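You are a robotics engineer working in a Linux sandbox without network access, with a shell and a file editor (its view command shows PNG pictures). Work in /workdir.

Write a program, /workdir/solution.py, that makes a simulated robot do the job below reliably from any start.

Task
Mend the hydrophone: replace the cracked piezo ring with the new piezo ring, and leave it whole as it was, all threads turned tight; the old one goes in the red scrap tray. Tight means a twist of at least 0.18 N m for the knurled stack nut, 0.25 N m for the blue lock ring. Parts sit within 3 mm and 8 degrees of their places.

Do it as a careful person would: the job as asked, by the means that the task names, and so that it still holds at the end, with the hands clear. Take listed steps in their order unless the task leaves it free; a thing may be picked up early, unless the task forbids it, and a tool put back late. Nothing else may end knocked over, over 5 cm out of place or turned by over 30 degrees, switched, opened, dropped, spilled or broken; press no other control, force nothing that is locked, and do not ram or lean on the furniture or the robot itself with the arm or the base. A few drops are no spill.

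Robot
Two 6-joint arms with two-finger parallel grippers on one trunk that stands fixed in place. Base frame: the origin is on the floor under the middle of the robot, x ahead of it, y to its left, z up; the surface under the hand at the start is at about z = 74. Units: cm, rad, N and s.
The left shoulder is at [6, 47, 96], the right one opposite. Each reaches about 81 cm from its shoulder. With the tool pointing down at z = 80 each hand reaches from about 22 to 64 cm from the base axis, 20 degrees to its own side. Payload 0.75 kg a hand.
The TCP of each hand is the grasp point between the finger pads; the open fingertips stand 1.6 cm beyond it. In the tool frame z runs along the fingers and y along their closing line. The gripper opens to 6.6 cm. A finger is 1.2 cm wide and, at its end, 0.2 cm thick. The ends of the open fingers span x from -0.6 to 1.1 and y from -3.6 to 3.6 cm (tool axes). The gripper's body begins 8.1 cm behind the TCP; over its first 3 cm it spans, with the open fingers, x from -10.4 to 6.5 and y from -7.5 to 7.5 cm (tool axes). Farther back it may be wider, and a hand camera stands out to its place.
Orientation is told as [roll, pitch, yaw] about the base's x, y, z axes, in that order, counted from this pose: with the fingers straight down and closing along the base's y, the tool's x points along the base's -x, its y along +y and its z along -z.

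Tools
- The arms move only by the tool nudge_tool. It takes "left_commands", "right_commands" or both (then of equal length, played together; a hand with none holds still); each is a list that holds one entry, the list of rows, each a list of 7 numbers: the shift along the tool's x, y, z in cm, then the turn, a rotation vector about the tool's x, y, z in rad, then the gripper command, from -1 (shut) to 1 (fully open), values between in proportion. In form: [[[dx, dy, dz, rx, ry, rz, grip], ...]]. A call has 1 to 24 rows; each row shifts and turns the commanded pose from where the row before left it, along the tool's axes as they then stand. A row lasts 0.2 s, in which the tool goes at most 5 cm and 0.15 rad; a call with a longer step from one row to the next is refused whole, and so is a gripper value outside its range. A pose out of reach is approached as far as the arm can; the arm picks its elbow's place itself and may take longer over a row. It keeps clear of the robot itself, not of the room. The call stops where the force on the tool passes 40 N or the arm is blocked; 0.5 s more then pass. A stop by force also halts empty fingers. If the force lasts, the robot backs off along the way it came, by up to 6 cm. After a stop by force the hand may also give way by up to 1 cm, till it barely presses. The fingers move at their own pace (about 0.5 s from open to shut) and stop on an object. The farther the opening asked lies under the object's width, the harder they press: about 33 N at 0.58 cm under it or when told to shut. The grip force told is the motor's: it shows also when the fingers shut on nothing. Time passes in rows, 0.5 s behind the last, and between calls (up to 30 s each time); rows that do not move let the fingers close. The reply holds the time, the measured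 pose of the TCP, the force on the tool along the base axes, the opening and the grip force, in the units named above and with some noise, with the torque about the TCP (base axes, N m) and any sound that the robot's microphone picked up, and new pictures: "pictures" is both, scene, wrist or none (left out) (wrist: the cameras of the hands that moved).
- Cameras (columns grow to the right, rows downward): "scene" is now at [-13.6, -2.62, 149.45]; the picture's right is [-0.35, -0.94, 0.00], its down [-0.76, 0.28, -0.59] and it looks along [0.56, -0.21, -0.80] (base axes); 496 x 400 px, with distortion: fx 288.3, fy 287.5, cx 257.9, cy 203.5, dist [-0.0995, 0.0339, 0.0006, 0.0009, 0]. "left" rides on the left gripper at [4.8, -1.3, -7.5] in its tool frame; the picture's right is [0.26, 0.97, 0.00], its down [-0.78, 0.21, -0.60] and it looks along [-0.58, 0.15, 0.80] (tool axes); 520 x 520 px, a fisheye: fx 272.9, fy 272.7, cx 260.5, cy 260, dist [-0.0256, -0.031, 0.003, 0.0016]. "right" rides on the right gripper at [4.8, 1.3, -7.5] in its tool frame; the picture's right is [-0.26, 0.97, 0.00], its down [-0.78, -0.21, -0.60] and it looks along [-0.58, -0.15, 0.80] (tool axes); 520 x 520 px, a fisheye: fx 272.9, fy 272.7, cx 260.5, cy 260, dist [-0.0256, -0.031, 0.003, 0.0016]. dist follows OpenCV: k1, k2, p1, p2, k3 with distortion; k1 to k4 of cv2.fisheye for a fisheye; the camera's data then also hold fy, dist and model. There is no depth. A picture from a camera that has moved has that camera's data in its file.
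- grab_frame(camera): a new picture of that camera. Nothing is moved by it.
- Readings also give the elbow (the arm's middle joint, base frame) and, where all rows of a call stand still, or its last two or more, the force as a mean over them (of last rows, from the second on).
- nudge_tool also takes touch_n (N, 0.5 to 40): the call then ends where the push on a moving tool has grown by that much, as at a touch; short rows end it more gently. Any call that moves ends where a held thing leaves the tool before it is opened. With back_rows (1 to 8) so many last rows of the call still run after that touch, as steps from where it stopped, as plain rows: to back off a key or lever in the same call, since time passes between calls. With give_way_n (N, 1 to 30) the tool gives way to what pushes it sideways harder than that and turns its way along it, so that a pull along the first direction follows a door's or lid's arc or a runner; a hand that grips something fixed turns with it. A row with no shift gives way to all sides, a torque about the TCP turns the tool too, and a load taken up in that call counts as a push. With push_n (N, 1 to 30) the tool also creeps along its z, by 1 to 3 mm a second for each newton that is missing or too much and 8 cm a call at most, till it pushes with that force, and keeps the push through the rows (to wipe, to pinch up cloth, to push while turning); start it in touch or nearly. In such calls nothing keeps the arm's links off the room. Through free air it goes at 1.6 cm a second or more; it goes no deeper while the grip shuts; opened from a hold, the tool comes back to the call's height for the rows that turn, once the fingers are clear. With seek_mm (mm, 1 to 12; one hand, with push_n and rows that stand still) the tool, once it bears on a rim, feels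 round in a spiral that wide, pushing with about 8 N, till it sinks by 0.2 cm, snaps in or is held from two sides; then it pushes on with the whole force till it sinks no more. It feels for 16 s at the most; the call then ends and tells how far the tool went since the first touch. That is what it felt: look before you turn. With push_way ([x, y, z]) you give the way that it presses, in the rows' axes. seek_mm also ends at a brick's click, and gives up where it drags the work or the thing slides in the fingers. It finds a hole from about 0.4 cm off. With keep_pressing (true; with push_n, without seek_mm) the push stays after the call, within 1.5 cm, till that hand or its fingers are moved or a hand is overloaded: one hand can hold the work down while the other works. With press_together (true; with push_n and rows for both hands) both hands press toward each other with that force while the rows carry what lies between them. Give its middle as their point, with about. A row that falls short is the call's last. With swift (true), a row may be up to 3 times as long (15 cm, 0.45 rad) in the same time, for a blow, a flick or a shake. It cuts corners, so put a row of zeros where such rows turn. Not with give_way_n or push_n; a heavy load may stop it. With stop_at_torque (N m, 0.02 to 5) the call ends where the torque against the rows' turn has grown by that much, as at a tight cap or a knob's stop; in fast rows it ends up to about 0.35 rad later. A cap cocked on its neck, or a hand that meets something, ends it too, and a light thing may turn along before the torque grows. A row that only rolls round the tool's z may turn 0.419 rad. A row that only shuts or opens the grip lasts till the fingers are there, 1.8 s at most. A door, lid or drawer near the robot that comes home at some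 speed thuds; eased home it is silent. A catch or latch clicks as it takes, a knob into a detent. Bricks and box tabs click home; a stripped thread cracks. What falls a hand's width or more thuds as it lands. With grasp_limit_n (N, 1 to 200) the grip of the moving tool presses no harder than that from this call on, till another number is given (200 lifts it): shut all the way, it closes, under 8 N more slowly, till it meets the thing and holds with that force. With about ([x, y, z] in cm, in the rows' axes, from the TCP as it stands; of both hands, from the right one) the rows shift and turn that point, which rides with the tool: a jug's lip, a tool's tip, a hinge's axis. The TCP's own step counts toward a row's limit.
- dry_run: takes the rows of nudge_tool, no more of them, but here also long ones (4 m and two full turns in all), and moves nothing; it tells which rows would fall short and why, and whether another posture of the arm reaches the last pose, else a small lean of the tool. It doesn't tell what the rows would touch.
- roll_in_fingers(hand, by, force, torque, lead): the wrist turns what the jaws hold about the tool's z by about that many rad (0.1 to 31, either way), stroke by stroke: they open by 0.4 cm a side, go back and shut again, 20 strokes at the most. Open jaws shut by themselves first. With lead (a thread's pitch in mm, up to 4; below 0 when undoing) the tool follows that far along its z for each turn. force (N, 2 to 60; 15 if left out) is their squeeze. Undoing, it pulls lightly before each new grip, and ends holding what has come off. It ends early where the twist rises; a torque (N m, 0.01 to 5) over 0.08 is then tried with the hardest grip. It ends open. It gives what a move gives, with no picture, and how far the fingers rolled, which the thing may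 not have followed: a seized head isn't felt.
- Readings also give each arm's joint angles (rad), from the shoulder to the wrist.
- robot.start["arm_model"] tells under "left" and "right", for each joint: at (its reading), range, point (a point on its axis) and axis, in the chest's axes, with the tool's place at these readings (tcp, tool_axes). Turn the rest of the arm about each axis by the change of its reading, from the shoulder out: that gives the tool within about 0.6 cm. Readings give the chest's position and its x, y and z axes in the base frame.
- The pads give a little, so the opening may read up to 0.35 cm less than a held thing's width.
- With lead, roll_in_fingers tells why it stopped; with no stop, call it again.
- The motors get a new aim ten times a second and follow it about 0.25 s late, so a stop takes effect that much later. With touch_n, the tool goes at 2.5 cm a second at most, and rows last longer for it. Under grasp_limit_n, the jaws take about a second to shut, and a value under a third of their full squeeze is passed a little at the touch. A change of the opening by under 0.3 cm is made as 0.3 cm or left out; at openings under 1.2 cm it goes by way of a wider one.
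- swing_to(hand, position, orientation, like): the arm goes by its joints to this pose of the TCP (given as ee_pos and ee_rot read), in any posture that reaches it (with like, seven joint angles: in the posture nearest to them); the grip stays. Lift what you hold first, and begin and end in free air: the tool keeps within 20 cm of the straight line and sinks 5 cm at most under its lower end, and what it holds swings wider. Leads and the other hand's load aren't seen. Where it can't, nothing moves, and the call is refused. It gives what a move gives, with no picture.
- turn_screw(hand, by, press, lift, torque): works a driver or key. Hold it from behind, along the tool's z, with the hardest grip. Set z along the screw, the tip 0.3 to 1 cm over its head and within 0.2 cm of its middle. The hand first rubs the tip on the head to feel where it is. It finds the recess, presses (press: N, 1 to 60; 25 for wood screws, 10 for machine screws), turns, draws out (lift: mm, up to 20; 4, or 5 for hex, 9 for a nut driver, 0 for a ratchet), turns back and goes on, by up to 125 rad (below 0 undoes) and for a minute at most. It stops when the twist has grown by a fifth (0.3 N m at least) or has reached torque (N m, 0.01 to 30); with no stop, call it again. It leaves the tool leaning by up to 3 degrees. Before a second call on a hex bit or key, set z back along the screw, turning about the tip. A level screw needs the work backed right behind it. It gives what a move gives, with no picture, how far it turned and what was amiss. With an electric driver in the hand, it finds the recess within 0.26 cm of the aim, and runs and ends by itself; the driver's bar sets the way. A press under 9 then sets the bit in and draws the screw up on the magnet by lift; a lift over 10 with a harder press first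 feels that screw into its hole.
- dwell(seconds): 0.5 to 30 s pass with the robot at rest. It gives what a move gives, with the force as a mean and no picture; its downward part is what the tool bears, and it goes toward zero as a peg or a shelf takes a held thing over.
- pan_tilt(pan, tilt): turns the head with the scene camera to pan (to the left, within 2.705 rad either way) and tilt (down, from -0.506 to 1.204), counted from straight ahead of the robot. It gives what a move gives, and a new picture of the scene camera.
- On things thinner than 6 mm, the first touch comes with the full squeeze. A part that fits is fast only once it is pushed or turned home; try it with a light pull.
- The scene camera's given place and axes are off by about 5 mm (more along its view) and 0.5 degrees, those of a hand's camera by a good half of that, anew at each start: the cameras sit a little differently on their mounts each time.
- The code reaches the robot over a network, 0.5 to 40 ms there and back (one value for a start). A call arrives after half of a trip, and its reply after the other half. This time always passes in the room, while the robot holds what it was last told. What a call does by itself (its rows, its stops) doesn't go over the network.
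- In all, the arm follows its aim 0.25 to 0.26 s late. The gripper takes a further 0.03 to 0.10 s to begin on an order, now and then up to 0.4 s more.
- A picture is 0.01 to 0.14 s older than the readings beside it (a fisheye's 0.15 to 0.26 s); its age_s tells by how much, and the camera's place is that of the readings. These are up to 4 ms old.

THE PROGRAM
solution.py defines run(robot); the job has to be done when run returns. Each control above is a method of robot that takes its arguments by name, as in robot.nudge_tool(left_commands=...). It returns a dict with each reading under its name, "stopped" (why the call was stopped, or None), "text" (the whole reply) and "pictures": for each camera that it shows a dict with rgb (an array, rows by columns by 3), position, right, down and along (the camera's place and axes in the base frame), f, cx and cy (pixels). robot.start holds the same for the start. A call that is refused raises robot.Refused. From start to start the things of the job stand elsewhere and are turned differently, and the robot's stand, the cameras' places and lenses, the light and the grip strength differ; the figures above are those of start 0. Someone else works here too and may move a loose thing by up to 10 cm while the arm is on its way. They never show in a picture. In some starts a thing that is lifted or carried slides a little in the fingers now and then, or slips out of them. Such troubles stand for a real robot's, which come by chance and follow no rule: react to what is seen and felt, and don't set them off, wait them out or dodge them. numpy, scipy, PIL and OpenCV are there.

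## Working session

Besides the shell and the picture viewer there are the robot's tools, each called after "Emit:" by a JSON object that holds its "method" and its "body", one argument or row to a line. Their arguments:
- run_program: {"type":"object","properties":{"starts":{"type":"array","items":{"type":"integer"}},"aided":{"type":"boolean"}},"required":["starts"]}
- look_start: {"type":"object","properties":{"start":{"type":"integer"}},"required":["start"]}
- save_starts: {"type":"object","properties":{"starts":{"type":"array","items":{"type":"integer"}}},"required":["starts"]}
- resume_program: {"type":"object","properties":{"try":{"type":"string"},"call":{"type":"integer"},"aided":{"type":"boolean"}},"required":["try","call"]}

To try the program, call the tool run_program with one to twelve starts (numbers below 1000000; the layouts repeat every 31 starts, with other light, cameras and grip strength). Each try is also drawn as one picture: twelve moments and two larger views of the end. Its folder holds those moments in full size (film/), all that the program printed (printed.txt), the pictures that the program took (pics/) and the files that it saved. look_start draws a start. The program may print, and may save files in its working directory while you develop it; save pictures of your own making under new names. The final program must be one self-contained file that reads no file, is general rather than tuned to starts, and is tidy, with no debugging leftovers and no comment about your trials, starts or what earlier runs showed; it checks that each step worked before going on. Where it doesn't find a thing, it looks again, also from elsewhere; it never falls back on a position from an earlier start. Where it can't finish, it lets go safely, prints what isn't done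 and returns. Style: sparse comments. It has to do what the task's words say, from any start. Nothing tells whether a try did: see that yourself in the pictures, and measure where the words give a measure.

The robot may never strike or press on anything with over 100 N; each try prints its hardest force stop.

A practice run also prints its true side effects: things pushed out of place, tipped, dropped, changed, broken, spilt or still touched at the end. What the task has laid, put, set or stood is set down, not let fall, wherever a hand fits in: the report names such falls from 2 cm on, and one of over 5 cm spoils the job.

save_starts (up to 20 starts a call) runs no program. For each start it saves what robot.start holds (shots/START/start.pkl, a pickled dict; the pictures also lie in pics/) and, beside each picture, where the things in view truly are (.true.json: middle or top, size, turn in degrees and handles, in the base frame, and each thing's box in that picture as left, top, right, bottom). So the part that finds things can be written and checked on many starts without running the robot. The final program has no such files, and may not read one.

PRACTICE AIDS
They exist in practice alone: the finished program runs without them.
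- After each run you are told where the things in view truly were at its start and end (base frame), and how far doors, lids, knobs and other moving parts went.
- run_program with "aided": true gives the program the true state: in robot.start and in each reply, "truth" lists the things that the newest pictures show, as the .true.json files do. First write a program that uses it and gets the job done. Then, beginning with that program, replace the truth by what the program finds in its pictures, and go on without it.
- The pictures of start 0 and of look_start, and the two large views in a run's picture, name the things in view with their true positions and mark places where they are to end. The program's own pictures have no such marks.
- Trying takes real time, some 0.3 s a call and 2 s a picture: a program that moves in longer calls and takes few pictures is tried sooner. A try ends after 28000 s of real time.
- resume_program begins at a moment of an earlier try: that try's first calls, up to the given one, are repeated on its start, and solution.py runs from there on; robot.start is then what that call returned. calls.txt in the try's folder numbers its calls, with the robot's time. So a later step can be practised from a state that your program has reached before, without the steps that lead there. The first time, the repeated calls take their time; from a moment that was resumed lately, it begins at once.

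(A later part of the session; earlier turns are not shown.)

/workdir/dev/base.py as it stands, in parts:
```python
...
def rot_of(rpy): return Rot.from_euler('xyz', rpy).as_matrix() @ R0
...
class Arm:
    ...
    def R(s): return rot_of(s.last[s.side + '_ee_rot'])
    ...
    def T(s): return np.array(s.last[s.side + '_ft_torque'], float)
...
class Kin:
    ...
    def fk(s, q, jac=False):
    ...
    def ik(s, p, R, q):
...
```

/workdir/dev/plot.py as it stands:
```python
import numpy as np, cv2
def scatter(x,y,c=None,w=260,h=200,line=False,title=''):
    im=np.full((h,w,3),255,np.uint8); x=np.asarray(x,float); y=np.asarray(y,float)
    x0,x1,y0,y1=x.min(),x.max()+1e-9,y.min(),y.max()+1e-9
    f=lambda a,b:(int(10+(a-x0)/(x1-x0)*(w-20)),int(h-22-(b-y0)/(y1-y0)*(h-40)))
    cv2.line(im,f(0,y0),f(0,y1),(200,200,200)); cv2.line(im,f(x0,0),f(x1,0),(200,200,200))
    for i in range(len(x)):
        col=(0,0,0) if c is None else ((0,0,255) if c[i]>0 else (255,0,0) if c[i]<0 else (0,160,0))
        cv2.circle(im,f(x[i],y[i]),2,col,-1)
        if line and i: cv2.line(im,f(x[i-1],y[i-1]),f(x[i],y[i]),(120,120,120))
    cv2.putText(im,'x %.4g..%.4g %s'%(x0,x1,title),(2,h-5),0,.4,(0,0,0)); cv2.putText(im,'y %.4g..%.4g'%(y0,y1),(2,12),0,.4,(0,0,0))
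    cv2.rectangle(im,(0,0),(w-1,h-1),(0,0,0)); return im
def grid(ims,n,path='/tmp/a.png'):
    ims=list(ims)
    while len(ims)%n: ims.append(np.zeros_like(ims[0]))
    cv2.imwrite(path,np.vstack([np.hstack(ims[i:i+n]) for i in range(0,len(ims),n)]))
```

View /tmp/a.png

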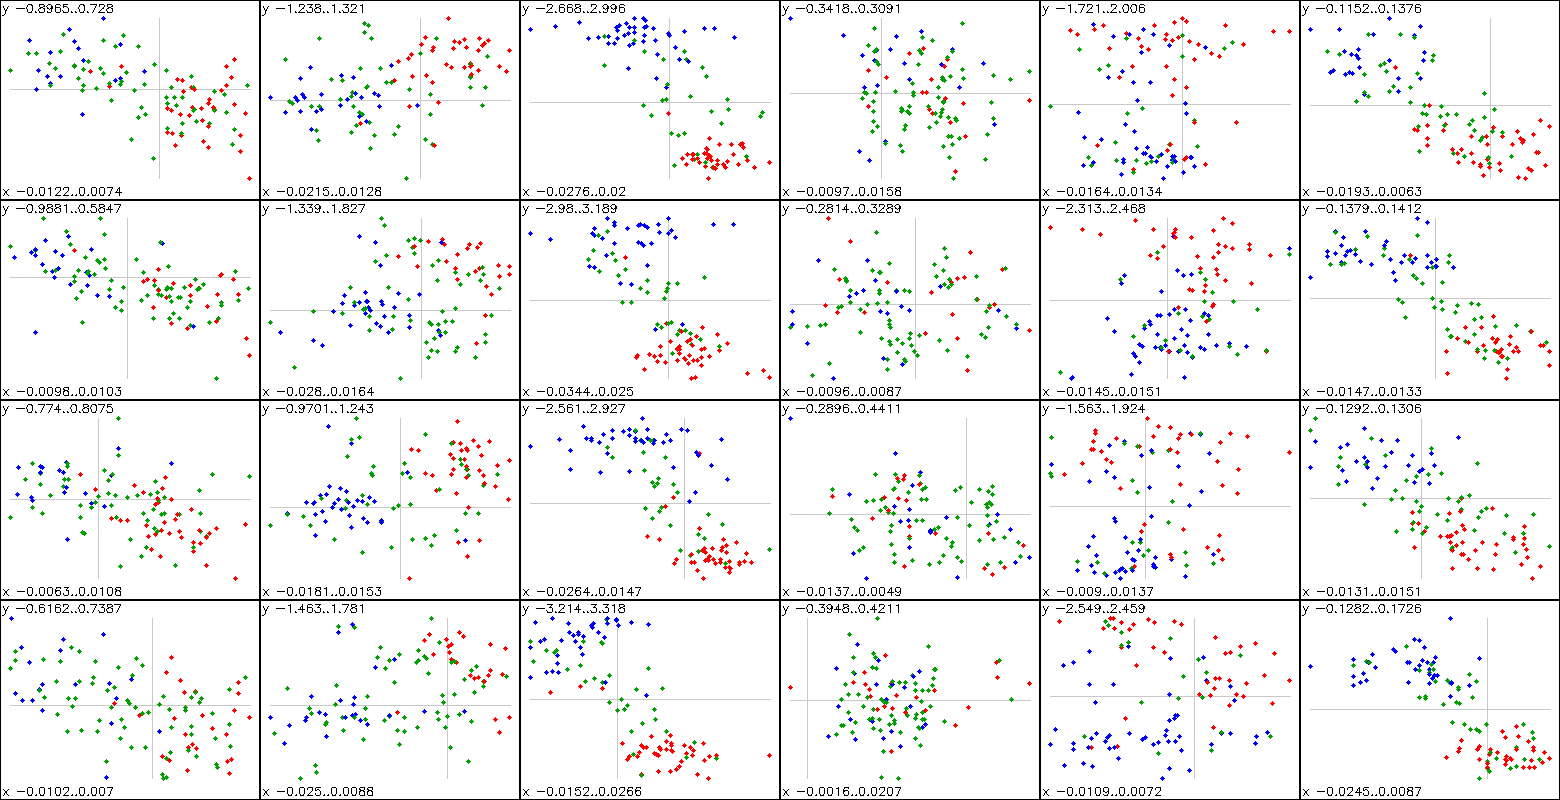

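```bash
cd /workdir; cat >> dev/base.py <<'EOF'
class Cam:
    def __init__(s, pic):
        s.rgb = pic['rgb']; s.p = np.array(pic['position'], float)
        s.R = Rot.from_matrix(np.array([pic['right'], pic['down'], pic['along']], float).T).as_matrix()
        s.f = np.array([pic['f'], pic.get('fy', pic['f'])]); s.c = np.array([pic['cx'], pic['cy']])
        s.k = np.array(pic['dist'], float); s.fish = pic['model'] == 'fisheye'
    def pix(s, X):
        X = np.asarray(X, float)
        if s.fish:
            r = np.hypot(X[..., 0], X[..., 1]) + 1e-12; t = np.arctan2(r, X[..., 2]); t2 = t * t; k = s.k
            d = t * (1 + t2 * (k[0] + t2 * (k[1] + t2 * (k[2] + t2 * k[3]))))
            return X[..., :2] * (d / r)[..., None] * s.f + s.c
        x, y = X[..., 0] / X[..., 2], X[..., 1] / X[..., 2]; r2 = x * x + y * y; k = s.k
        g = 1 + r2 * (k[0] + r2 * (k[1] + r2 * k[4]))
        return np.stack([x * g + 2 * k[2] * x * y + k[3] * (r2 + 2 * x * x), y * g + k[2] * (r2 + 2 * y * y) + 2 * k[3] * x * y], -1) * s.f + s.c
    def project(s, X): return s.pix((np.asarray(X, float) - s.p) @ s.R)
    def dirs(s, uv):
        m = (np.asarray(uv, float) - s.c) / s.f; k = s.k
        if s.fish:
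            d = np.hypot(m[..., 0], m[..., 1]) + 1e-12; t = d.copy()
            for _ in range(12):
                t2 = t * t; t = np.minimum(d / (1 + t2 * (k[0] + t2 * (k[1] + t2 * (k[2] + t2 * k[3])))), 1.5)
            return np.concatenate([m * (np.sin(t) / d)[..., None], np.cos(t)[..., None]], -1)
        X = np.concatenate([m, np.ones_like(m[..., :1])], -1)
        for _ in range(12): X[..., :2] += m - (s.pix(X) - s.c) / s.f
        return X / np.linalg.norm(X, axis=-1, keepdims=True)
    def rays(s, uv): return s.dirs(uv) @ s.R.T
    def on_plane(s, uv, z):
        d = s.rays(uv); return s.p + d * ((z - s.p[2]) / d[..., 2])[..., None]
EOF
python3 -c "
import sys; sys.path.insert(0,'dev')
from base import *
from plot import *
log=pickle.load(open('runs/004_start1/log.pkl','rb'))
P=[(c,p) for n,k,r in log[1:] for c,p in r.get('pictures',{}).items()]
print(len(P))
grid([P[i][1]['rgb'][:,:,::-1] for i in (0,3,7,24,27,33)],3)
"
```

```text
44
```

View /tmp/a.png

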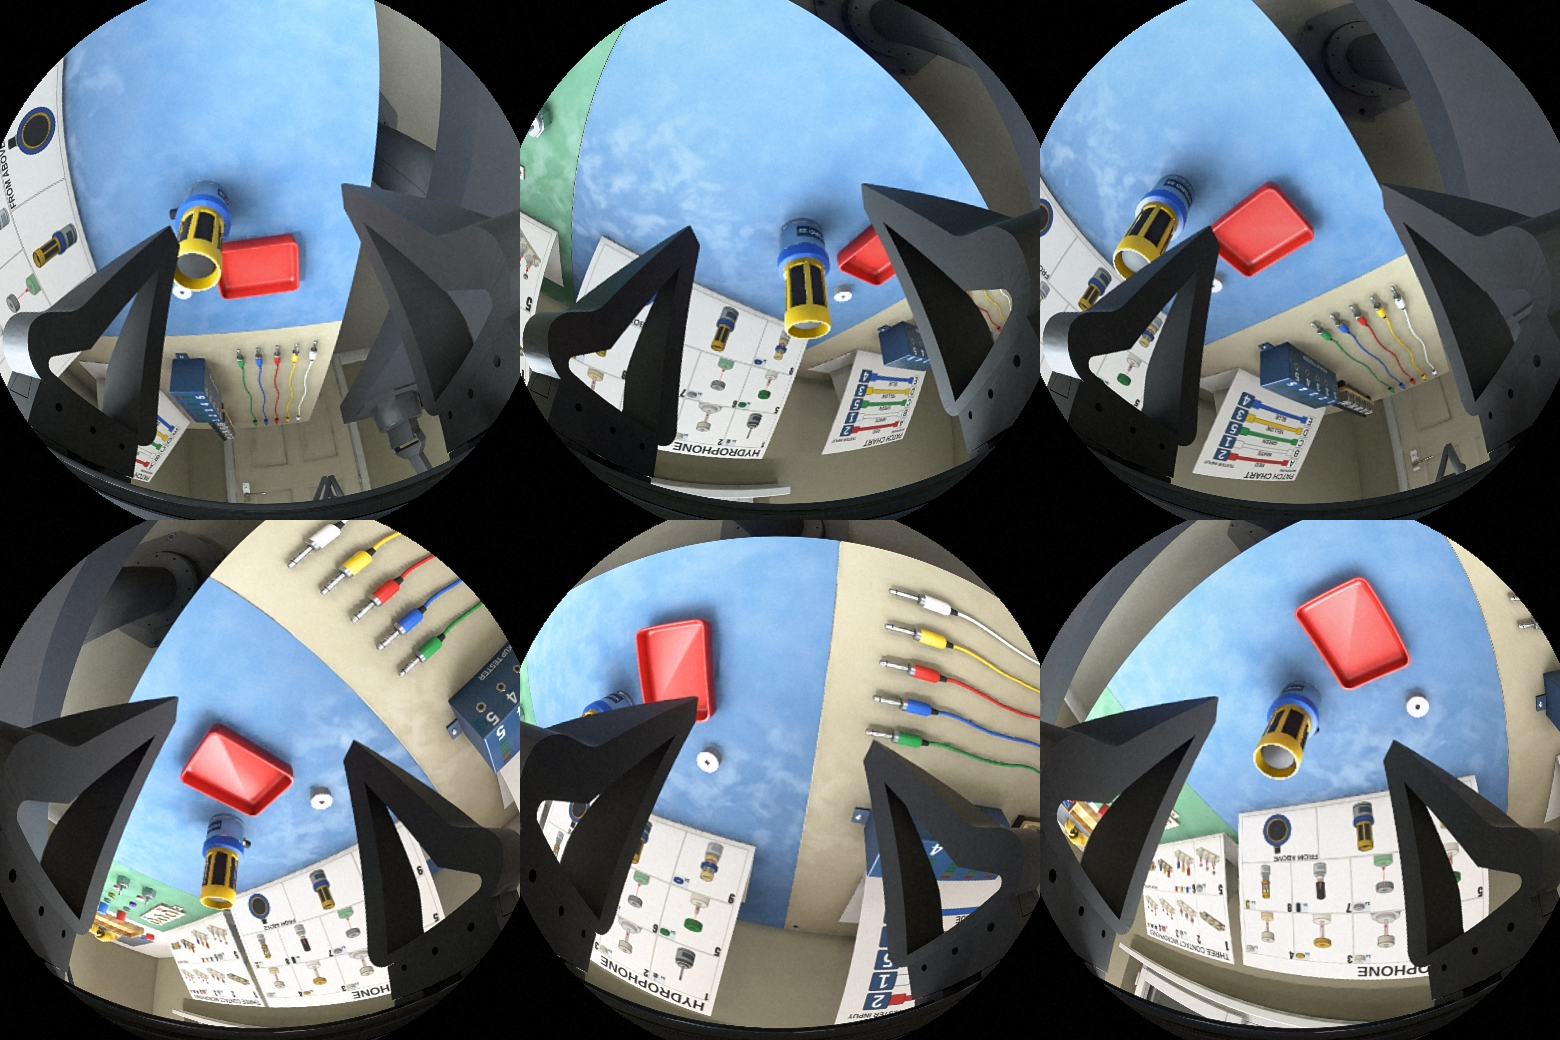

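```bash
cd /workdir; cat > dev/ba.py <<'EOF'
import sys; sys.path.insert(0,'/workdir/dev')
from base import *
from plot import *
from scipy.optimize import least_squares
from scipy.sparse import lil_matrix
run=sys.argv[1]
log=pickle.load(open(f'/workdir/runs/{run}/log.pkl','rb'))
V=[(c,Cam(p),r) for n,k,r in log[1:] for c,p in r.get('pictures',{}).items() if c!='scene']
masks={}
for side in ('left','right'):
    st=np.array([cv2.cvtColor(c.rgb,cv2.COLOR_RGB2GRAY) for s,c,r in V if s==side])
    m=(np.percentile(st,70,axis=0)>105).astype(np.uint8)
    yy,xx=np.mgrid[:520,:520]
    masks[side]=cv2.erode(m,np.ones((11,11),np.uint8))
sift=cv2.SIFT_create(contrastThreshold=0.015)
planes=[(np.array([20,-65,74.]),np.array([1,0,0.]),np.array([0,1,0.]),55,130,8),
        (np.array([64,-40,74.]),np.array([0.45,0,0.89]),np.array([0,1,0.]),32,80,10)]
F=[]
for s,c,r in V:
    f=[]
    for o,a,b,la,lb,res in planes:
        u,v=np.mgrid[:la*res,:lb*res]/res
        X=o+u[...,None]*a+v[...,None]*b
        uv=c.project(X).astype(np.float32)
        g=cv2.remap(cv2.cvtColor(c.rgb,cv2.COLOR_RGB2GRAY),uv[...,0],uv[...,1],cv2.INTER_LINEAR)
        m=cv2.remap(masks[s],uv[...,0],uv[...,1],cv2.INTER_NEAREST)
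        m[(np.linalg.norm(X-c.p,axis=-1)>55)]=0
        kp,d=sift.detectAndCompute(g,m)
        if d is None: f.append(None); continue
        P=np.array([k.pt for k in kp])/res; X=o+P[:,1:]*a+P[:,:1]*b
        f.append((X,c.project(X),d,np.array([k.angle for k in kp])))
    F.append(f)
par={}
def find(a):
    while par.setdefault(a,a)!=a: a=par[a]
    return a
bf=cv2.BFMatcher()
for i in range(len(V)):
  for j in range(i):
    for k in range(2):
        a,b=F[i][k],F[j][k]
        if a is None or b is None or len(b[2])<2: continue
        ms=[(m.queryIdx,m.trainIdx) for m,n in bf.knnMatch(a[2],b[2],k=2) if m.distance<0.7*n.distance]
        ms=np.array([(p,q) for p,q in ms if np.linalg.norm(a[0][p]-b[0][q])<7 and abs((a[3][p]-b[3][q]+180)%360-180)<25])
        if len(ms)<12: continue
        ax=[0,1] if k==0 else [1,2]
        H,inl=cv2.findHomography(a[0][ms[:,0]][:,ax],b[0][ms[:,1]][:,ax],cv2.RANSAC,0.2)
        if H is None or inl.sum()<12: continue
        for p,q in ms[inl.ravel()>0]: par[find((i,k,p))]=find((j,k,q))
tr={}
for a in list(par): tr.setdefault(find(a),[]).append(a)
tr=[t for t in tr.values() if len(t)>=4 and len({a[0] for a in t})==len(t)]
tr.sort(key=lambda t:-len(t)); tr=[t for t in tr if t[0][1]==0][:500]+[t for t in tr if t[0][1]==1][:300]
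ci=np.array([a[0] for t in tr for a in t]); pi=np.array([n for n,t in enumerate(tr) for a in t]); uv=np.array([F[a[0]][a[1]][1][a[2]] for t in tr for a in t])
kind=np.array([t[0][1] for t in tr])
X=np.array([np.mean([F[a[0]][a[1]][0][a[2]] for a in t],0) for t in tr])
print(len(tr),len(ci),np.bincount(kind),np.bincount(ci))
Rs=np.array([c.R for s,c,r in V]); Ps=np.array([c.p for s,c,r in V]); R00=Rs.copy(); P00=Ps.copy()
isl=np.array([s=='left' for s,c,r in V]); cl=[c for s,c,r in V if s=='left'][0]; cr=[c for s,c,r in V if s=='right'][0]
def pix(Y): return np.where(isl[ci][:,None],cl.pix(Y),cr.pix(Y))
N=len(V);M=len(X)
for it in range(25):
    d=X[pi]-Ps[ci]; Y=np.einsum('nij,ni->nj',Rs[ci],d); e=pix(Y)-uv
    JY=np.stack([(pix(Y+1e-4*np.eye(3)[k])-pix(Y))/1e-4 for k in range(3)],-1)
    JX=np.einsum('nak,njk->naj',JY,Rs[ci]); JR=np.cross(JX,d[:,None,:])
    Jc=np.concatenate([-JX,JR],-1)
    s2=max(0.5,20*0.7**it)**2; w=1/(1+(e**2).sum(1)/s2)
    H=np.zeros((6*N+3*M,)*2); g=np.zeros(len(H))
    J=np.concatenate([Jc,JX],-1); idx=np.concatenate([6*ci[:,None]+np.arange(6),6*N+3*pi[:,None]+np.arange(3)],1)
    np.add.at(H,(idx[:,:,None],idx[:,None,:]),np.einsum('n,nai,naj->nij',w,J,J)); np.add.at(g,idx,np.einsum('n,nai,na->ni',w,J,e))
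    for n in range(N):
        H[6*n+np.arange(3),6*n+np.arange(3)]+=0.05; g[6*n:6*n+3]+=0.05*(Ps[n]-P00[n]); H[6*n+3+np.arange(3),6*n+3+np.arange(3)]+=1; g[6*n+3:6*n+6]+=Rot.from_matrix(Rs[n]@R00[n].T).as_rotvec()
    for m in range(M):
        if kind[m]==0:
            r=X[m,2]-74; ww=30/(1+(r/0.1)**2); H[6*N+3*m+2,6*N+3*m+2]+=ww; g[6*N+3*m+2]+=ww*r
    H[np.diag_indices(len(H))]+=1e-3
    dx=-np.linalg.solve(H,g); dc=dx[:6*N].reshape(N,6)
    Ps+=dc[:,:3]; Rs=Rot.from_rotvec(dc[:,3:]).as_matrix()@Rs; X+=dx[6*N:].reshape(M,3)
print('med err',np.median(np.linalg.norm(e,axis=1)),'table z pct',np.percentile(X[kind==0,2],[10,30,50,70,90]))
pickle.dump((Ps,Rs,X,kind,np.bincount(ci,w)),open(f'/workdir/runs/{run}/ba.pkl','wb'))
EOF
time python3 dev/ba.py 004_start1; python3 dev/ba.py 004_start4
cat > dev/an2.py <<'EOF'
import sys; sys.path.insert(0,'/workdir/dev')
from base import *
for run in sys.argv[1:]:
  log=pickle.load(open(f'/workdir/runs/{run}/log.pkl','rb'))
  V=[(c,Cam(p),r) for n,k,r in log[1:] for c,p in r.get('pictures',{}).items() if c!='scene']
  Ps,Rs,X,kind,n=pickle.load(open(f'/workdir/runs/{run}/ba.pkl','rb'))
  for i,(s,c,r) in enumerate(V):
    if i%2: continue
    D=Rs[i]@c.R.T; p=np.array(r[s+'_ee_pos']); pt=Ps[i]+D@(p-c.p)
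    print(s[0],int(n[i]),p.round(0),'dtcp',(pt-p).round(2),'drot',np.degrees(Rot.from_matrix(D).as_rotvec()).round(2))
EOF
python3 dev/an2.py 004_start1 004_start4
```

```text
708 7485 [408 300] [ 29 169 142 198 130  27 267  69 255 182  66 259 188 106 151 135 178 239 222 189  35 202 148 138 138 166 280 273 215 224 198 265 104 173  77 169 255 116 122 249 201 269 172  95]
med err 0.18724153569759397 table z pct [73.97  73.993 74.007 74.026 76.156]
592 5850 [292 300] [ 26  72 107  83  42   0 185  25 165 125  55 142  73  70 151  85 152 125 176 105  53 196 172 165 140 156 234 179 204 189 116 207 107 126  82 173 236 165 147 127 172 184 175 181]
med err 0.17867954082025012 table z pct [72.345 73.636 74.003 74.396 79.556]
r 20 [ 40. -16.  96.] dtcp [-0.05 -0.24 -0.43] drot [ 0.17 -1.5   0.13]
r 114 [ 37. -19.  99.] dtcp [ 0.05  0.06 -0.29] drot [-0.07 -1.27 -0.04]
r 102 [ 32. -21.  94.] dtcp [ 0.4  -0.01 -0.46] drot [-0.02 -1.38 -0.11]
r 221 [ 34. -11.  94.] dtcp [ 0.18  0.09 -0.46] drot [-0.   -1.32 -0.08]
r 211 [ 36. -17.  96.] dtcp [ 0.12  0.14 -0.35] drot [-0.16 -1.28 -0.16]
r 49 [34. -4. 98.] dtcp [-0.13  0.08 -0.44] drot [-0.04 -1.28 -0.14]
r 151 [ 32. -15.  93.] dtcp [ 0.34 -0.08 -0.47] drot [-0.04 -1.3  -0.05]
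r 123 [ 40. -14.  99.] dtcp [ 0.05  0.   -0.29] drot [ 0.05 -1.36  0.03]
r 144 [ 43. -12.  92.] dtcp [ 0.16  0.19 -0.29] drot [ 0.01 -1.34 -0.15]
r 173 [ 45. -12.  95.] dtcp [ 0.19  0.16 -0.19] drot [-0.06 -1.29 -0.12]
r 27 [ 47. -20.  92.] dtcp [ 0.15  0.07 -0.11] drot [-0.16 -1.29 -0.07]
l 111 [43. 15. 98.] dtcp [-0.14 -0.38 -0.31] drot [-2.71 -0.03 -0.27]
l 95 [33. 17. 92.] dtcp [-0.07 -0.55 -0.58] drot [-2.73  0.29  0.32]
l 218 [36. 12. 96.] dtcp [ 0.09 -0.09 -0.61] drot [-2.27  0.08 -0.05]
l 163 [35. 14. 96.] dtcp [-0.1  -0.52 -0.49] drot [-2.66  0.22  0.05]
l 159 [32.  5. 95.] dtcp [ 0.23 -0.39 -0.49] drot [-2.23 -0.1   0.19]
l 67 [36.  6. 92.] dtcp [-0.   -0.29 -0.3 ] drot [-2.68  0.76 -0.35]
l 54 [31. -0. 93.] dtcp [-0.09 -0.46 -0.65] drot [-2.29  1.02 -0.48]
l 201 [33.  2. 97.] dtcp [ 0.14  0.03 -0.6 ] drot [-2.13  0.31 -0.68]
l 85 [36. 10. 95.] dtcp [-0.18 -0.51 -0.47] drot [-2.38  0.43  0.03]
l 152 [44.  6. 93.] dtcp [ 0.25 -0.02 -0.33] drot [-2.52 -0.02 -0.53]
l 132 [44.  5. 96.] dtcp [ 0.21  0.1  -0.32] drot [-2.29 -0.28 -0.53]
r 21 [ 40. -15.  96.] dtcp [-0.99 -0.21 -1.7 ] drot [-0.37  5.76 -1.46]
r 82 [ 37. -19.  99.] dtcp [-0.6   0.09 -1.91] drot [-0.13  5.2  -1.63]
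r 33 [ 32. -21.  94.] dtcp [-0.24 -0.01 -1.62] drot [-0.18  4.35 -1.75]
r 144 [ 33. -11.  94.] dtcp [-0.06  0.19 -1.61] drot [-0.12  4.7  -1.48]
r 140 [ 36. -17.  96.] dtcp [-0.51  0.26 -1.77] drot [ 0.03  5.04 -1.48]
r 44 [34. -5. 98.] dtcp [-0.15  0.08 -1.59] drot [-0.41  5.03 -1.49]
r 63 [ 32. -14.  93.] dtcp [-0.12 -0.09 -1.54] drot [-0.22  4.44 -1.62]
r 123 [ 40. -14.  98.] dtcp [-0.45 -0.01 -1.99] drot [-0.28  5.11 -1.88]
r 118 [ 43. -12.  92.] dtcp [-0.64  0.09 -2.18] drot [-0.14  4.94 -1.68]
r 123 [ 45. -12.  95.] dtcp [-0.26  0.03 -2.27] drot [ 0.1   4.84 -1.46]
r 40 [ 48. -20.  92.] dtcp [-1.28 -0.17 -2.29] drot [-0.24  5.46 -1.62]
l 129 [43. 15. 98.] dtcp [ 0.26 -0.25 -0.85] drot [-1.41  2.14  3.64]
l 103 [33. 17. 92.] dtcp [ 0.05 -0.02 -0.22] drot [-1.06  1.98  3.41]
l 179 [36. 12. 95.] dtcp [-0.5  -0.24 -0.45] drot [-1.51  1.83  3.48]
l 158 [35. 14. 95.] dtcp [ 0.06 -0.01 -0.4 ] drot [-1.14  2.08  3.58]
l 87 [32.  5. 95.] dtcp [-0.49  0.22 -0.24] drot [-1.74  3.06  3.33]
l 84 [36.  6. 92.] dtcp [-0.31 -0.24 -0.43] drot [-1.66  2.19  3.61]
l 69 [31.  0. 92.] dtcp [-0.41 -0.21 -0.1 ] drot [-1.9   1.68  3.66]
l 193 [33.  2. 97.] dtcp [-0.81 -0.03 -0.35] drot [-1.57  1.87  3.73]
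l 123 [36. 10. 95.] dtcp [-0.04 -0.16 -0.37] drot [-1.99  2.3   3.33]
l 115 [44.  6. 93.] dtcp [-0.93 -0.37 -0.95] drot [-0.98  1.73  3.83]
l 125 [44.  5. 95.] dtcp [-0.91 -0.41 -0.97] drot [-1.37  2.23  3.77]
real	0m30.708s
user	0m38.794s
sys	0m2.649s
```

```bash
cd /workdir; cat > dev/an3.py <<'EOF'
import sys; sys.path.insert(0,'/workdir/dev')
from base import *
from scipy.optimize import least_squares
for run in sys.argv[1:]:
  log=pickle.load(open(f'/workdir/runs/{run}/log.pkl','rb'))
  V=[(c,Cam(p),r,i) for i,(n,k,r) in enumerate(log) if i for c,p in r.get('pictures',{}).items() if c!='scene']
  Ps,Rs,X,kind,n=pickle.load(open(f'/workdir/runs/{run}/ba.pkl','rb'))
  for side in ('right','left'):
    K=Kin(log[0][2],side)
    I=[i for i,v in enumerate(V) if v[0]==side and n[i]>60]
    mt=[];Q=[];SG=[]
    for i in I:
        s,c,r,li=V[i]; R=rot_of(r[s+'_ee_rot']); p=np.array(r[s+'_ee_pos'])
        mt.append(np.r_[R.T@(c.p-p),Rot.from_matrix(R.T@c.R).as_rotvec()])
    mt=np.array(mt); print(side,'mount',mt.mean(0),mt.std(0))
    mp=mt.mean(0)[:3]; mR=Rot.from_rotvec(mt.mean(0)[3:]).as_matrix()
    for i in I:
        s,c,r,li=V[i]; Rt=c.R@mR.T; q,e=K.ik(c.p-Rt@mp,Rt,np.array(r[s+'_joint angles'])[K.idx]); Q.append(q)
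        SG.append(np.sign(q-np.array(log[li-2][2][s+'_joint angles'])[K.idx]))
    def grav(q):
        p,R,J,P=K.fk(q,True); A=J[3:].T; tau=np.zeros(6)
        for m,x,nj in ((1.2,(P[1]+P[2])/2,2),(1.0,(P[2]+P[4])/2,3),(0.9,p-10*R[:,2],6)):
            tau[:nj]+=np.einsum('ja,ja->j',A[:nj],np.cross((x-P[:nj])/100,[0,0,-9.8*m]))
        return tau
    G=[grav(q) for q in Q]
    def res(x,mode):
        out=[]
        for i,q,g,sg in zip(I,Q,G,SG):
            qq=q+x[:6]+(x[19:25]*g if mode>0 else 0)+(x[25:31]*sg if mode>1 else 0)
            p,R=K.fk(qq); p=p+R@(mp+x[6:9]); R=R@mR@Rot.from_rotvec(x[9:12]).as_matrix()
            B=Rot.from_rotvec(x[15:18]).as_matrix(); c=np.array([35,0,100])
            p=c+B@(p-c)*(1+x[18])+x[12:15]; R=B@R
            out.append(np.r_[p-Ps[i],Rot.from_matrix(R@Rs[i].T).as_rotvec()*30])
        return np.r_[np.ravel(out),x[:6]*0.5,x[6:9]*0.05,x[9:12]*3,x[12:15]*.01,x[15:18]*.3,x[19:25]*2,x[25:31]*2]
    for mode in (0,1,2):
        o=least_squares(res,np.zeros(31),args=(mode,)); x=o.x; e=o.fun[:6*len(I)].reshape(-1,6)
        print(mode,'res pos',e[:,:3].std(0),'rot deg',np.degrees(e[:,3:].std(0)/30))
        if mode: print('   off deg',np.degrees(x[:6]),'cam',x[6:9],np.degrees(x[9:12]),'base',x[12:15],np.degrees(x[15:18]),'scale %.3f'%x[18],'\n   grav',np.degrees(x[19:25]),'lash',np.degrees(x[25:31]))
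EOF
python3 dev/an3.py 004_start1 004_start4
```

```text
right mount [ 4.816  1.264 -7.405 -0.448 -0.583  1.759] [0.018 0.018 0.018 0.001 0.001 0.001]
0 res pos [0.038 0.049 0.045] rot deg [0.047 0.051 0.057]
1 res pos [0.039 0.05  0.045] rot deg [0.039 0.048 0.055]
   off deg [ 0.065  0.422 -0.251  0.06  -0.443  0.433] cam [-0.171  0.174  0.349] [-0.028  0.04   0.024] base [-0.147 -0.288  0.112] [-0.207 -1.352  0.278] scale 0.002 
   grav [ 0.    -0.008  0.065  0.315  0.066 -0.001] lash [0. 0. 0. 0. 0. 0.]
2 res pos [0.035 0.048 0.042] rot deg [0.049 0.035 0.06 ]
   off deg [ 0.066  0.558 -0.353  0.057 -0.443  0.404] cam [-0.164  0.171  0.352] [-0.013  0.036  0.02 ] base [-0.181 -0.33   0.17 ] [-0.185 -1.388  0.258] scale 0.002 
   grav [-0.    -0.006  0.06  -0.337  0.113 -0.001] lash [-0.02   0.01   0.031 -0.046  0.02  -0.008]
left mount [ 4.821 -1.182 -7.35  -0.544 -0.419  1.265] [0.055 0.022 0.022 0.001 0.001 0.   ]
0 res pos [0.033 0.057 0.058] rot deg [0.07  0.067 0.072]
1 res pos [0.033 0.057 0.058] rot deg [0.067 0.06  0.071]
   off deg [-0.545  0.233  0.096  2.776 -0.297 -2.022] cam [-0.295  0.041  0.214] [-0.45  -0.262 -0.122] base [-0.002  0.403 -0.282] [-0.383 -1.245  0.778] scale -0.005 
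   grav [-0.    -0.007 -0.072  0.139 -0.205  0.001] lash [0. 0. 0. 0. 0. 0.]
2 res pos [0.035 0.055 0.055] rot deg [0.067 0.059 0.071]
   off deg [-0.545  0.193 -0.021  2.787 -0.165 -2.02 ] cam [-0.296  0.044  0.229] [-0.46  -0.259 -0.12 ] base [ 0.009  0.389 -0.387] [-0.343 -1.216  0.778] scale -0.004 
   grav [ 0.    -0.015 -0.057 -0.147 -0.298  0.001] lash [-0.001  0.026 -0.    -0.019 -0.029 -0.011]
right mount [ 4.827  1.261 -7.42  -0.448 -0.582  1.76 ] [0.017 0.017 0.021 0.001 0.001 0.001]
0 res pos [0.04  0.053 0.05 ] rot deg [0.052 0.07  0.071]
1 res pos [0.04  0.053 0.049] rot deg [0.054 0.066 0.07 ]
   off deg [-0.529  0.154  0.257  0.195  1.213  0.14 ] cam [-0.47   0.294  0.581] [0.103 0.423 0.28 ] base [ 0.154  0.08  -0.723] [ 0.52   3.328 -1.032] scale -0.005 
   grav [-0.    -0.001  0.017  0.513 -0.127  0.001] lash [0. 0. 0. 0. 0. 0.]
2 res pos [0.04  0.052 0.049] rot deg [0.052 0.068 0.069]
   off deg [-0.531  0.115  0.262  0.207  1.217  0.16 ] cam [-0.462  0.299  0.576] [0.111 0.427 0.283] base [ 0.158  0.073 -0.731] [ 0.514  3.306 -1.011] scale -0.005 
   grav [0.    0.004 0.016 0.497 0.063 0.001] lash [ 0.005  0.002  0.007 -0.003  0.034 -0.007]
left mount [ 4.796 -1.216 -7.373 -0.543 -0.419  1.265] [0.043 0.026 0.015 0.001 0.001 0.001]
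0 res pos [0.029 0.052 0.03 ] rot deg [0.063 0.063 0.055]
1 res pos [0.028 0.05  0.031] rot deg [0.065 0.062 0.053]
   off deg [ 0.701  0.034  0.273 -1.283 -1.297  5.825] cam [ 0.402  0.359 -0.774] [-0.146  0.111 -0.163] base [-0.338  0.081 -1.194] [-0.179  3.496 -1.3  ] scale -0.006 
   grav [-0.     0.022 -0.156 -0.215  0.051 -0.002] lash [0. 0. 0. 0. 0. 0.]
2 res pos [0.027 0.05  0.031] rot deg [0.064 0.061 0.053]
   off deg [ 0.703  0.036  0.265 -1.291 -1.293  5.827] cam [ 0.401  0.359 -0.778] [-0.145  0.112 -0.162] base [-0.338  0.079 -1.192] [-0.19   3.496 -1.3  ] scale -0.006 
   grav [-0.     0.023 -0.154 -0.137  0.035 -0.001] lash [-0.003 -0.001 -0.001  0.004 -0.003 -0.009]
```

```bash
cd /workdir; python3 -c "
import sys; sys.path.insert(0,'dev')
from base import *
from plot import *
ims=[]
for run in ['004_start1','004_start4']:
  Ps,Rs,X,kind,n=pickle.load(open(f'runs/{run}/ba.pkl','rb'))
  m=(kind==0)&(abs(X[:,2]-74)<3)
  ims+=[scatter(X[m,0],X[m,1],w=400,h=300),scatter(X[m,0],X[m,2],w=400,h=300),scatter(X[m,1],X[m,2],w=400,h=300)]
grid(ims,3)
for s in range(6):
  d=pickle.load(open(f'shots/{s}/start.pkl','rb'))
  for side in ('left','right'):
    c=Cam(d['pictures'][side]);R=rot_of(d[side+'_ee_rot']);p=np.array(d[side+'_ee_pos'])
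    print(s,side,R.T@(c.p-p),Rot.from_matrix(R.T@c.R).as_rotvec(),c.f,c.c,c.k)
"
```

```text
0 left [ 4.696 -1.224 -7.33 ] [-0.544 -0.419  1.265] [272.9 272.7] [260.5 260. ] [-0.026 -0.031  0.003  0.002]
0 right [ 4.789  1.242 -7.387] [-0.446 -0.582  1.76 ] [272.9 272.7] [260.5 260. ] [-0.026 -0.031  0.003  0.002]
1 left [ 4.739 -1.254 -7.36 ] [-0.544 -0.42   1.265] [272.9 272.7] [260.5 260. ] [-0.026 -0.031  0.003  0.002]
1 right [ 4.775  1.29  -7.413] [-0.448 -0.584  1.76 ] [272.9 272.7] [260.5 260. ] [-0.026 -0.031  0.003  0.002]
2 left [ 4.69  -1.329 -7.336] [-0.544 -0.418  1.265] [272.9 272.7] [260.5 260. ] [-0.026 -0.031  0.003  0.002]
2 right [ 4.81   1.245 -7.4  ] [-0.449 -0.584  1.76 ] [272.9 272.7] [260.5 260. ] [-0.026 -0.031  0.003  0.002]
3 left [ 4.794 -1.332 -7.364] [-0.543 -0.419  1.266] [272.9 272.7] [260.5 260. ] [-0.026 -0.031  0.003  0.002]
3 right [ 4.817  1.248 -7.428] [-0.447 -0.582  1.759] [272.9 272.7] [260.5 260. ] [-0.026 -0.031  0.003  0.002]
4 left [ 4.739 -1.25  -7.407] [-0.543 -0.418  1.265] [272.9 272.7] [260.5 260. ] [-0.026 -0.031  0.003  0.002]
4 right [ 4.788  1.25  -7.447] [-0.448 -0.582  1.759] [272.9 272.7] [260.5 260. ] [-0.026 -0.031  0.003  0.002]
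5 left [ 4.855 -1.37  -7.36 ] [-0.545 -0.42   1.263] [272.9 272.7] [260.5 260. ] [-0.026 -0.031  0.003  0.002]
5 right [ 4.916  1.29  -7.356] [-0.448 -0.585  1.758] [272.9 272.7] [260.5 260. ] [-0.026 -0.031  0.003  0.002]
```

View /tmp/a.png

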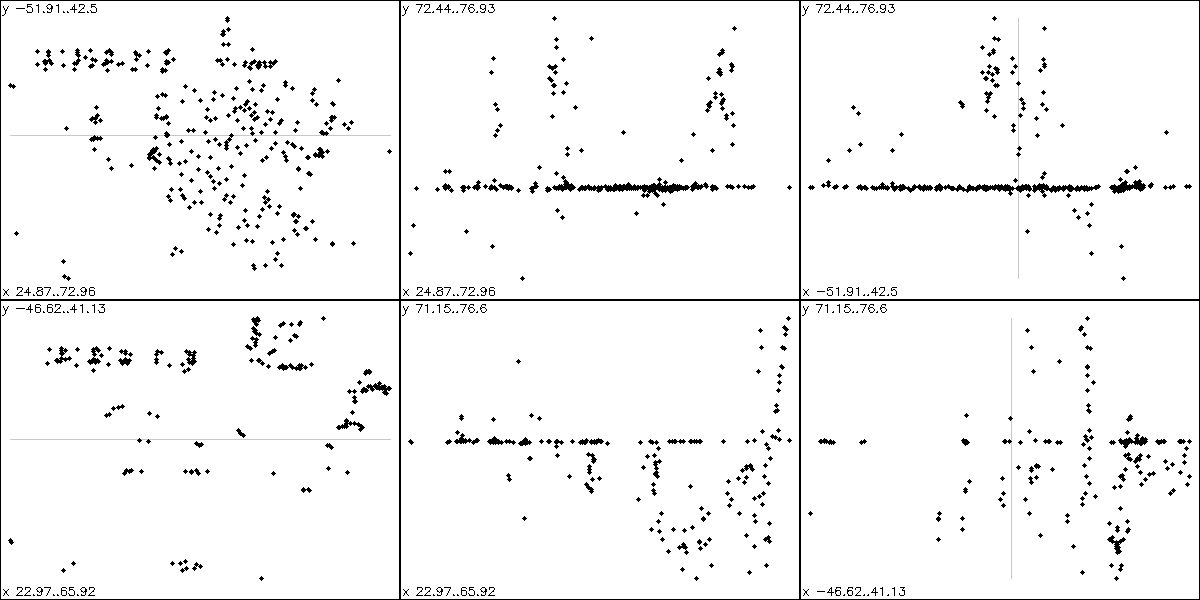

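```bash
cd /workdir
python3 -c "
import sys; sys.path.insert(0,'dev')
from base import *
from plot import *
ims=[]
for s in range(12):
  d=pickle.load(open(f'shots/{s}/start.pkl','rb'))
  im=d['pictures']['right']['rgb'][150:290,130:400,::-1].copy()
  im=cv2.resize(im,None,fx=1.5,fy=1.5)
  for u,v in ((172,226),(343,184)): cv2.drawMarker(im,(int((u-130)*1.5),int((v-150)*1.5)),(0,0,255),0,10)
  ims.append(im)
grid(ims,4)
"
```

```text
(no output)
```

View /tmp/a.png

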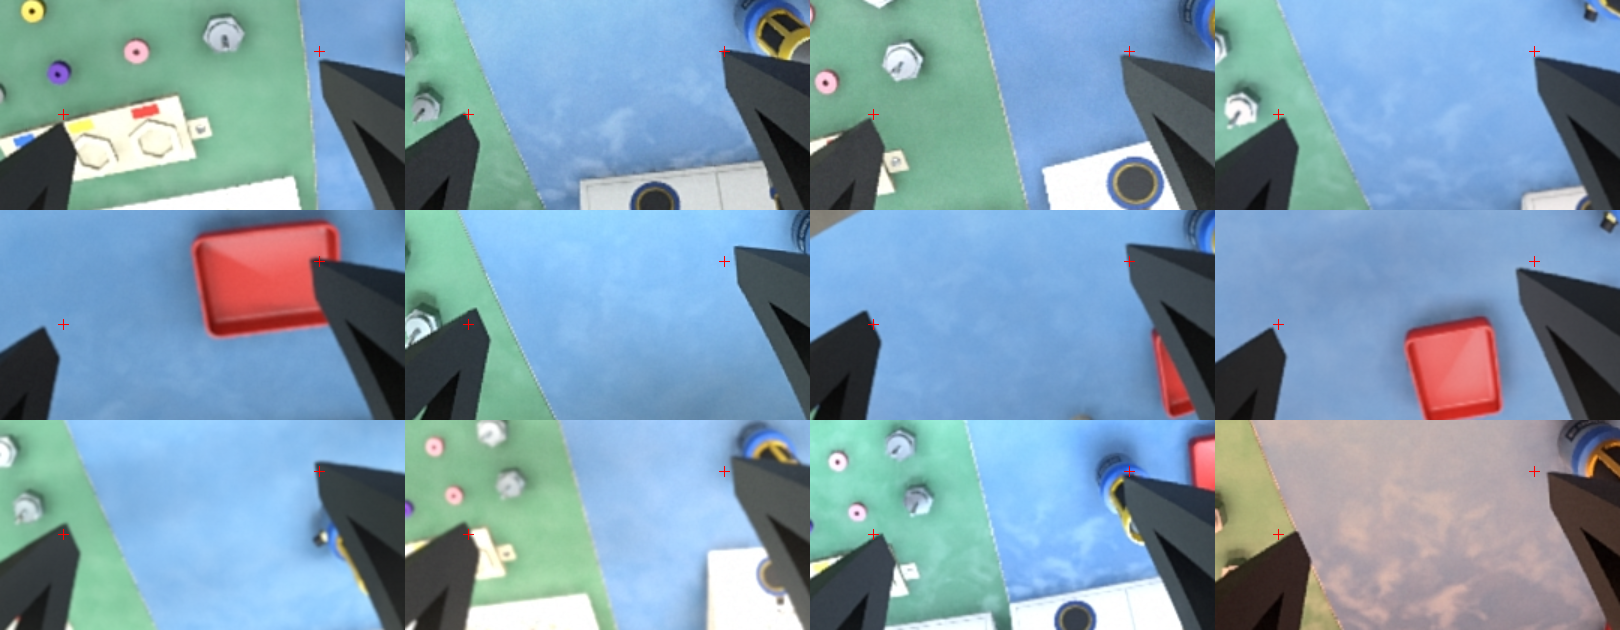

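```bash
cd /workdir; cat > dev/an4.py <<'EOF'
import sys; sys.path.insert(0,'/workdir/dev')
from base import *
from plot import *
from scipy.optimize import minimize, least_squares
run='004_start1'
log=pickle.load(open(f'/workdir/runs/{run}/log.pkl','rb'))
V=[(c,Cam(p),r,i) for i,(n,k,r) in enumerate(log) if i for c,p in r.get('pictures',{}).items() if c!='scene']
Ps,Rs,X,kind,n=pickle.load(open(f'/workdir/runs/{run}/ba.pkl','rb'))
a=np.linspace(0,2*np.pi,60)
def circ(c,r,z): return np.c_[c[0]+r*np.cos(a),c[1]+r*np.sin(a),z+0*a]
ims=[]
for i in (1,3,6,8,26,28,33,37):
    s,c,r,li=V[i]; c.p=Ps[i]; c.R=Rs[i]
    ce=c.project([44.7,-7,81]).astype(int); im=np.pad(c.rgb[:,:,::-1],((100,100),(100,100),(0,0)))[ce[1]+30:ce[1]+170,ce[0]+30:ce[0]+170]
    im=cv2.resize(im,None,fx=2.8,fy=2.8,interpolation=cv2.INTER_CUBIC)
    for C in (circ([44.7,-7],2.15,86.6),circ([44.7,-7],2.85,79.6),circ([44.7,-7],2.6,74),circ([50.5,6.1],1.35,75.4)):
        for p in (c.project(C)-ce+70+.5)*2.8-.5: cv2.circle(im,tuple(np.round(p).astype(int)),1,(0,0,255),-1)
    ims.append(im)
grid(ims,4)
EOF
python3 dev/an4.py
```

```text
(no output)
```

View /tmp/a.png

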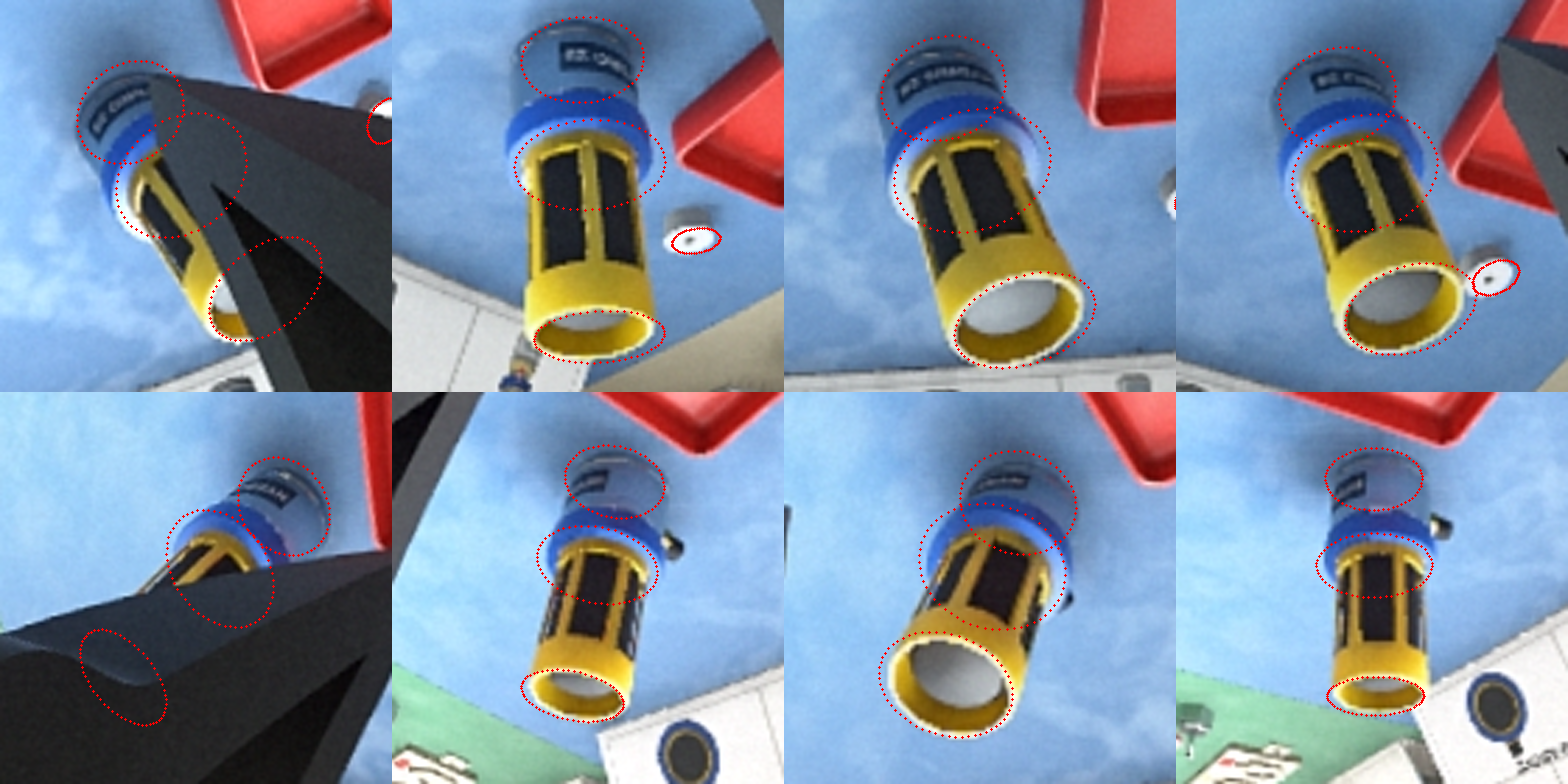

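Emit:
{"method": "save_starts", "body": {
  "starts": [31,32,33,34,35,36,37,38,39,40,41,42,43,44,45,46,47,48,49,50]
}}

```text
shots/31: start.pkl, pics/000_scene.true.json, pics/000_right.true.json, pics/000_left.true.json
shots/32: start.pkl, pics/000_scene.true.json, pics/000_right.true.json, pics/000_left.true.json
shots/33: start.pkl, pics/000_scene.true.json, pics/000_right.true.json, pics/000_left.true.json
shots/34: start.pkl, pics/000_scene.true.json, pics/000_right.true.json, pics/000_left.true.json
shots/35: start.pkl, pics/000_scene.true.json, pics/000_right.true.json, pics/000_left.true.json
shots/36: start.pkl, pics/000_scene.true.json, pics/000_right.true.json, pics/000_left.true.json
shots/37: start.pkl, pics/000_scene.true.json, pics/000_right.true.json, pics/000_left.true.json
shots/38: start.pkl, pics/000_scene.true.json, pics/000_right.true.json, pics/000_left.true.json
shots/39: start.pkl, pics/000_scene.true.json, pics/000_right.true.json, pics/000_left.true.json
shots/40: start.pkl, pics/000_scene.true.json, pics/000_right.true.json, pics/000_left.true.json
shots/41: start.pkl, pics/000_scene.true.json, pics/000_right.true.json, pics/000_left.true.json
shots/42: start.pkl, pics/000_scene.true.json, pics/000_right.true.json, pics/000_left.true.json
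shots/43: start.pkl, pics/000_scene.true.json, pics/000_right.true.json, pics/000_left.true.json
shots/44: start.pkl, pics/000_scene.true.json, pics/000_right.true.json, pics/000_left.true.json
shots/45: start.pkl, pics/000_scene.true.json, pics/000_right.true.json, pics/000_left.true.json
shots/46: start.pkl, pics/000_scene.true.json, pics/000_right.true.json, pics/000_left.true.json
shots/47: start.pkl, pics/000_scene.true.json, pics/000_right.true.json, pics/000_left.true.json
shots/48: start.pkl, pics/000_scene.true.json, pics/000_right.true.json, pics/000_left.true.json
shots/49: start.pkl, pics/000_scene.true.json, pics/000_right.true.json, pics/000_left.true.json
shots/50: start.pkl, pics/000_scene.true.json, pics/000_right.true.json, pics/000_left.true.json
```

```bash
cd /workdir; python3 -c "
import sys; sys.path.insert(0,'dev')
from base import *
from plot import *
ims=[]
for s in list(range(20))+list(range(31,51)):
  d=pickle.load(open(f'shots/{s}/start.pkl','rb'))
  im=cv2.resize(d['pictures']['right']['rgb'][:,:,::-1],(200,200),interpolation=cv2.INTER_AREA)
  cv2.putText(im,str(s),(2,14),0,.5,(255,255,255))
  ims.append(im)
grid(ims,8)
"
```

```text
(no output)
```

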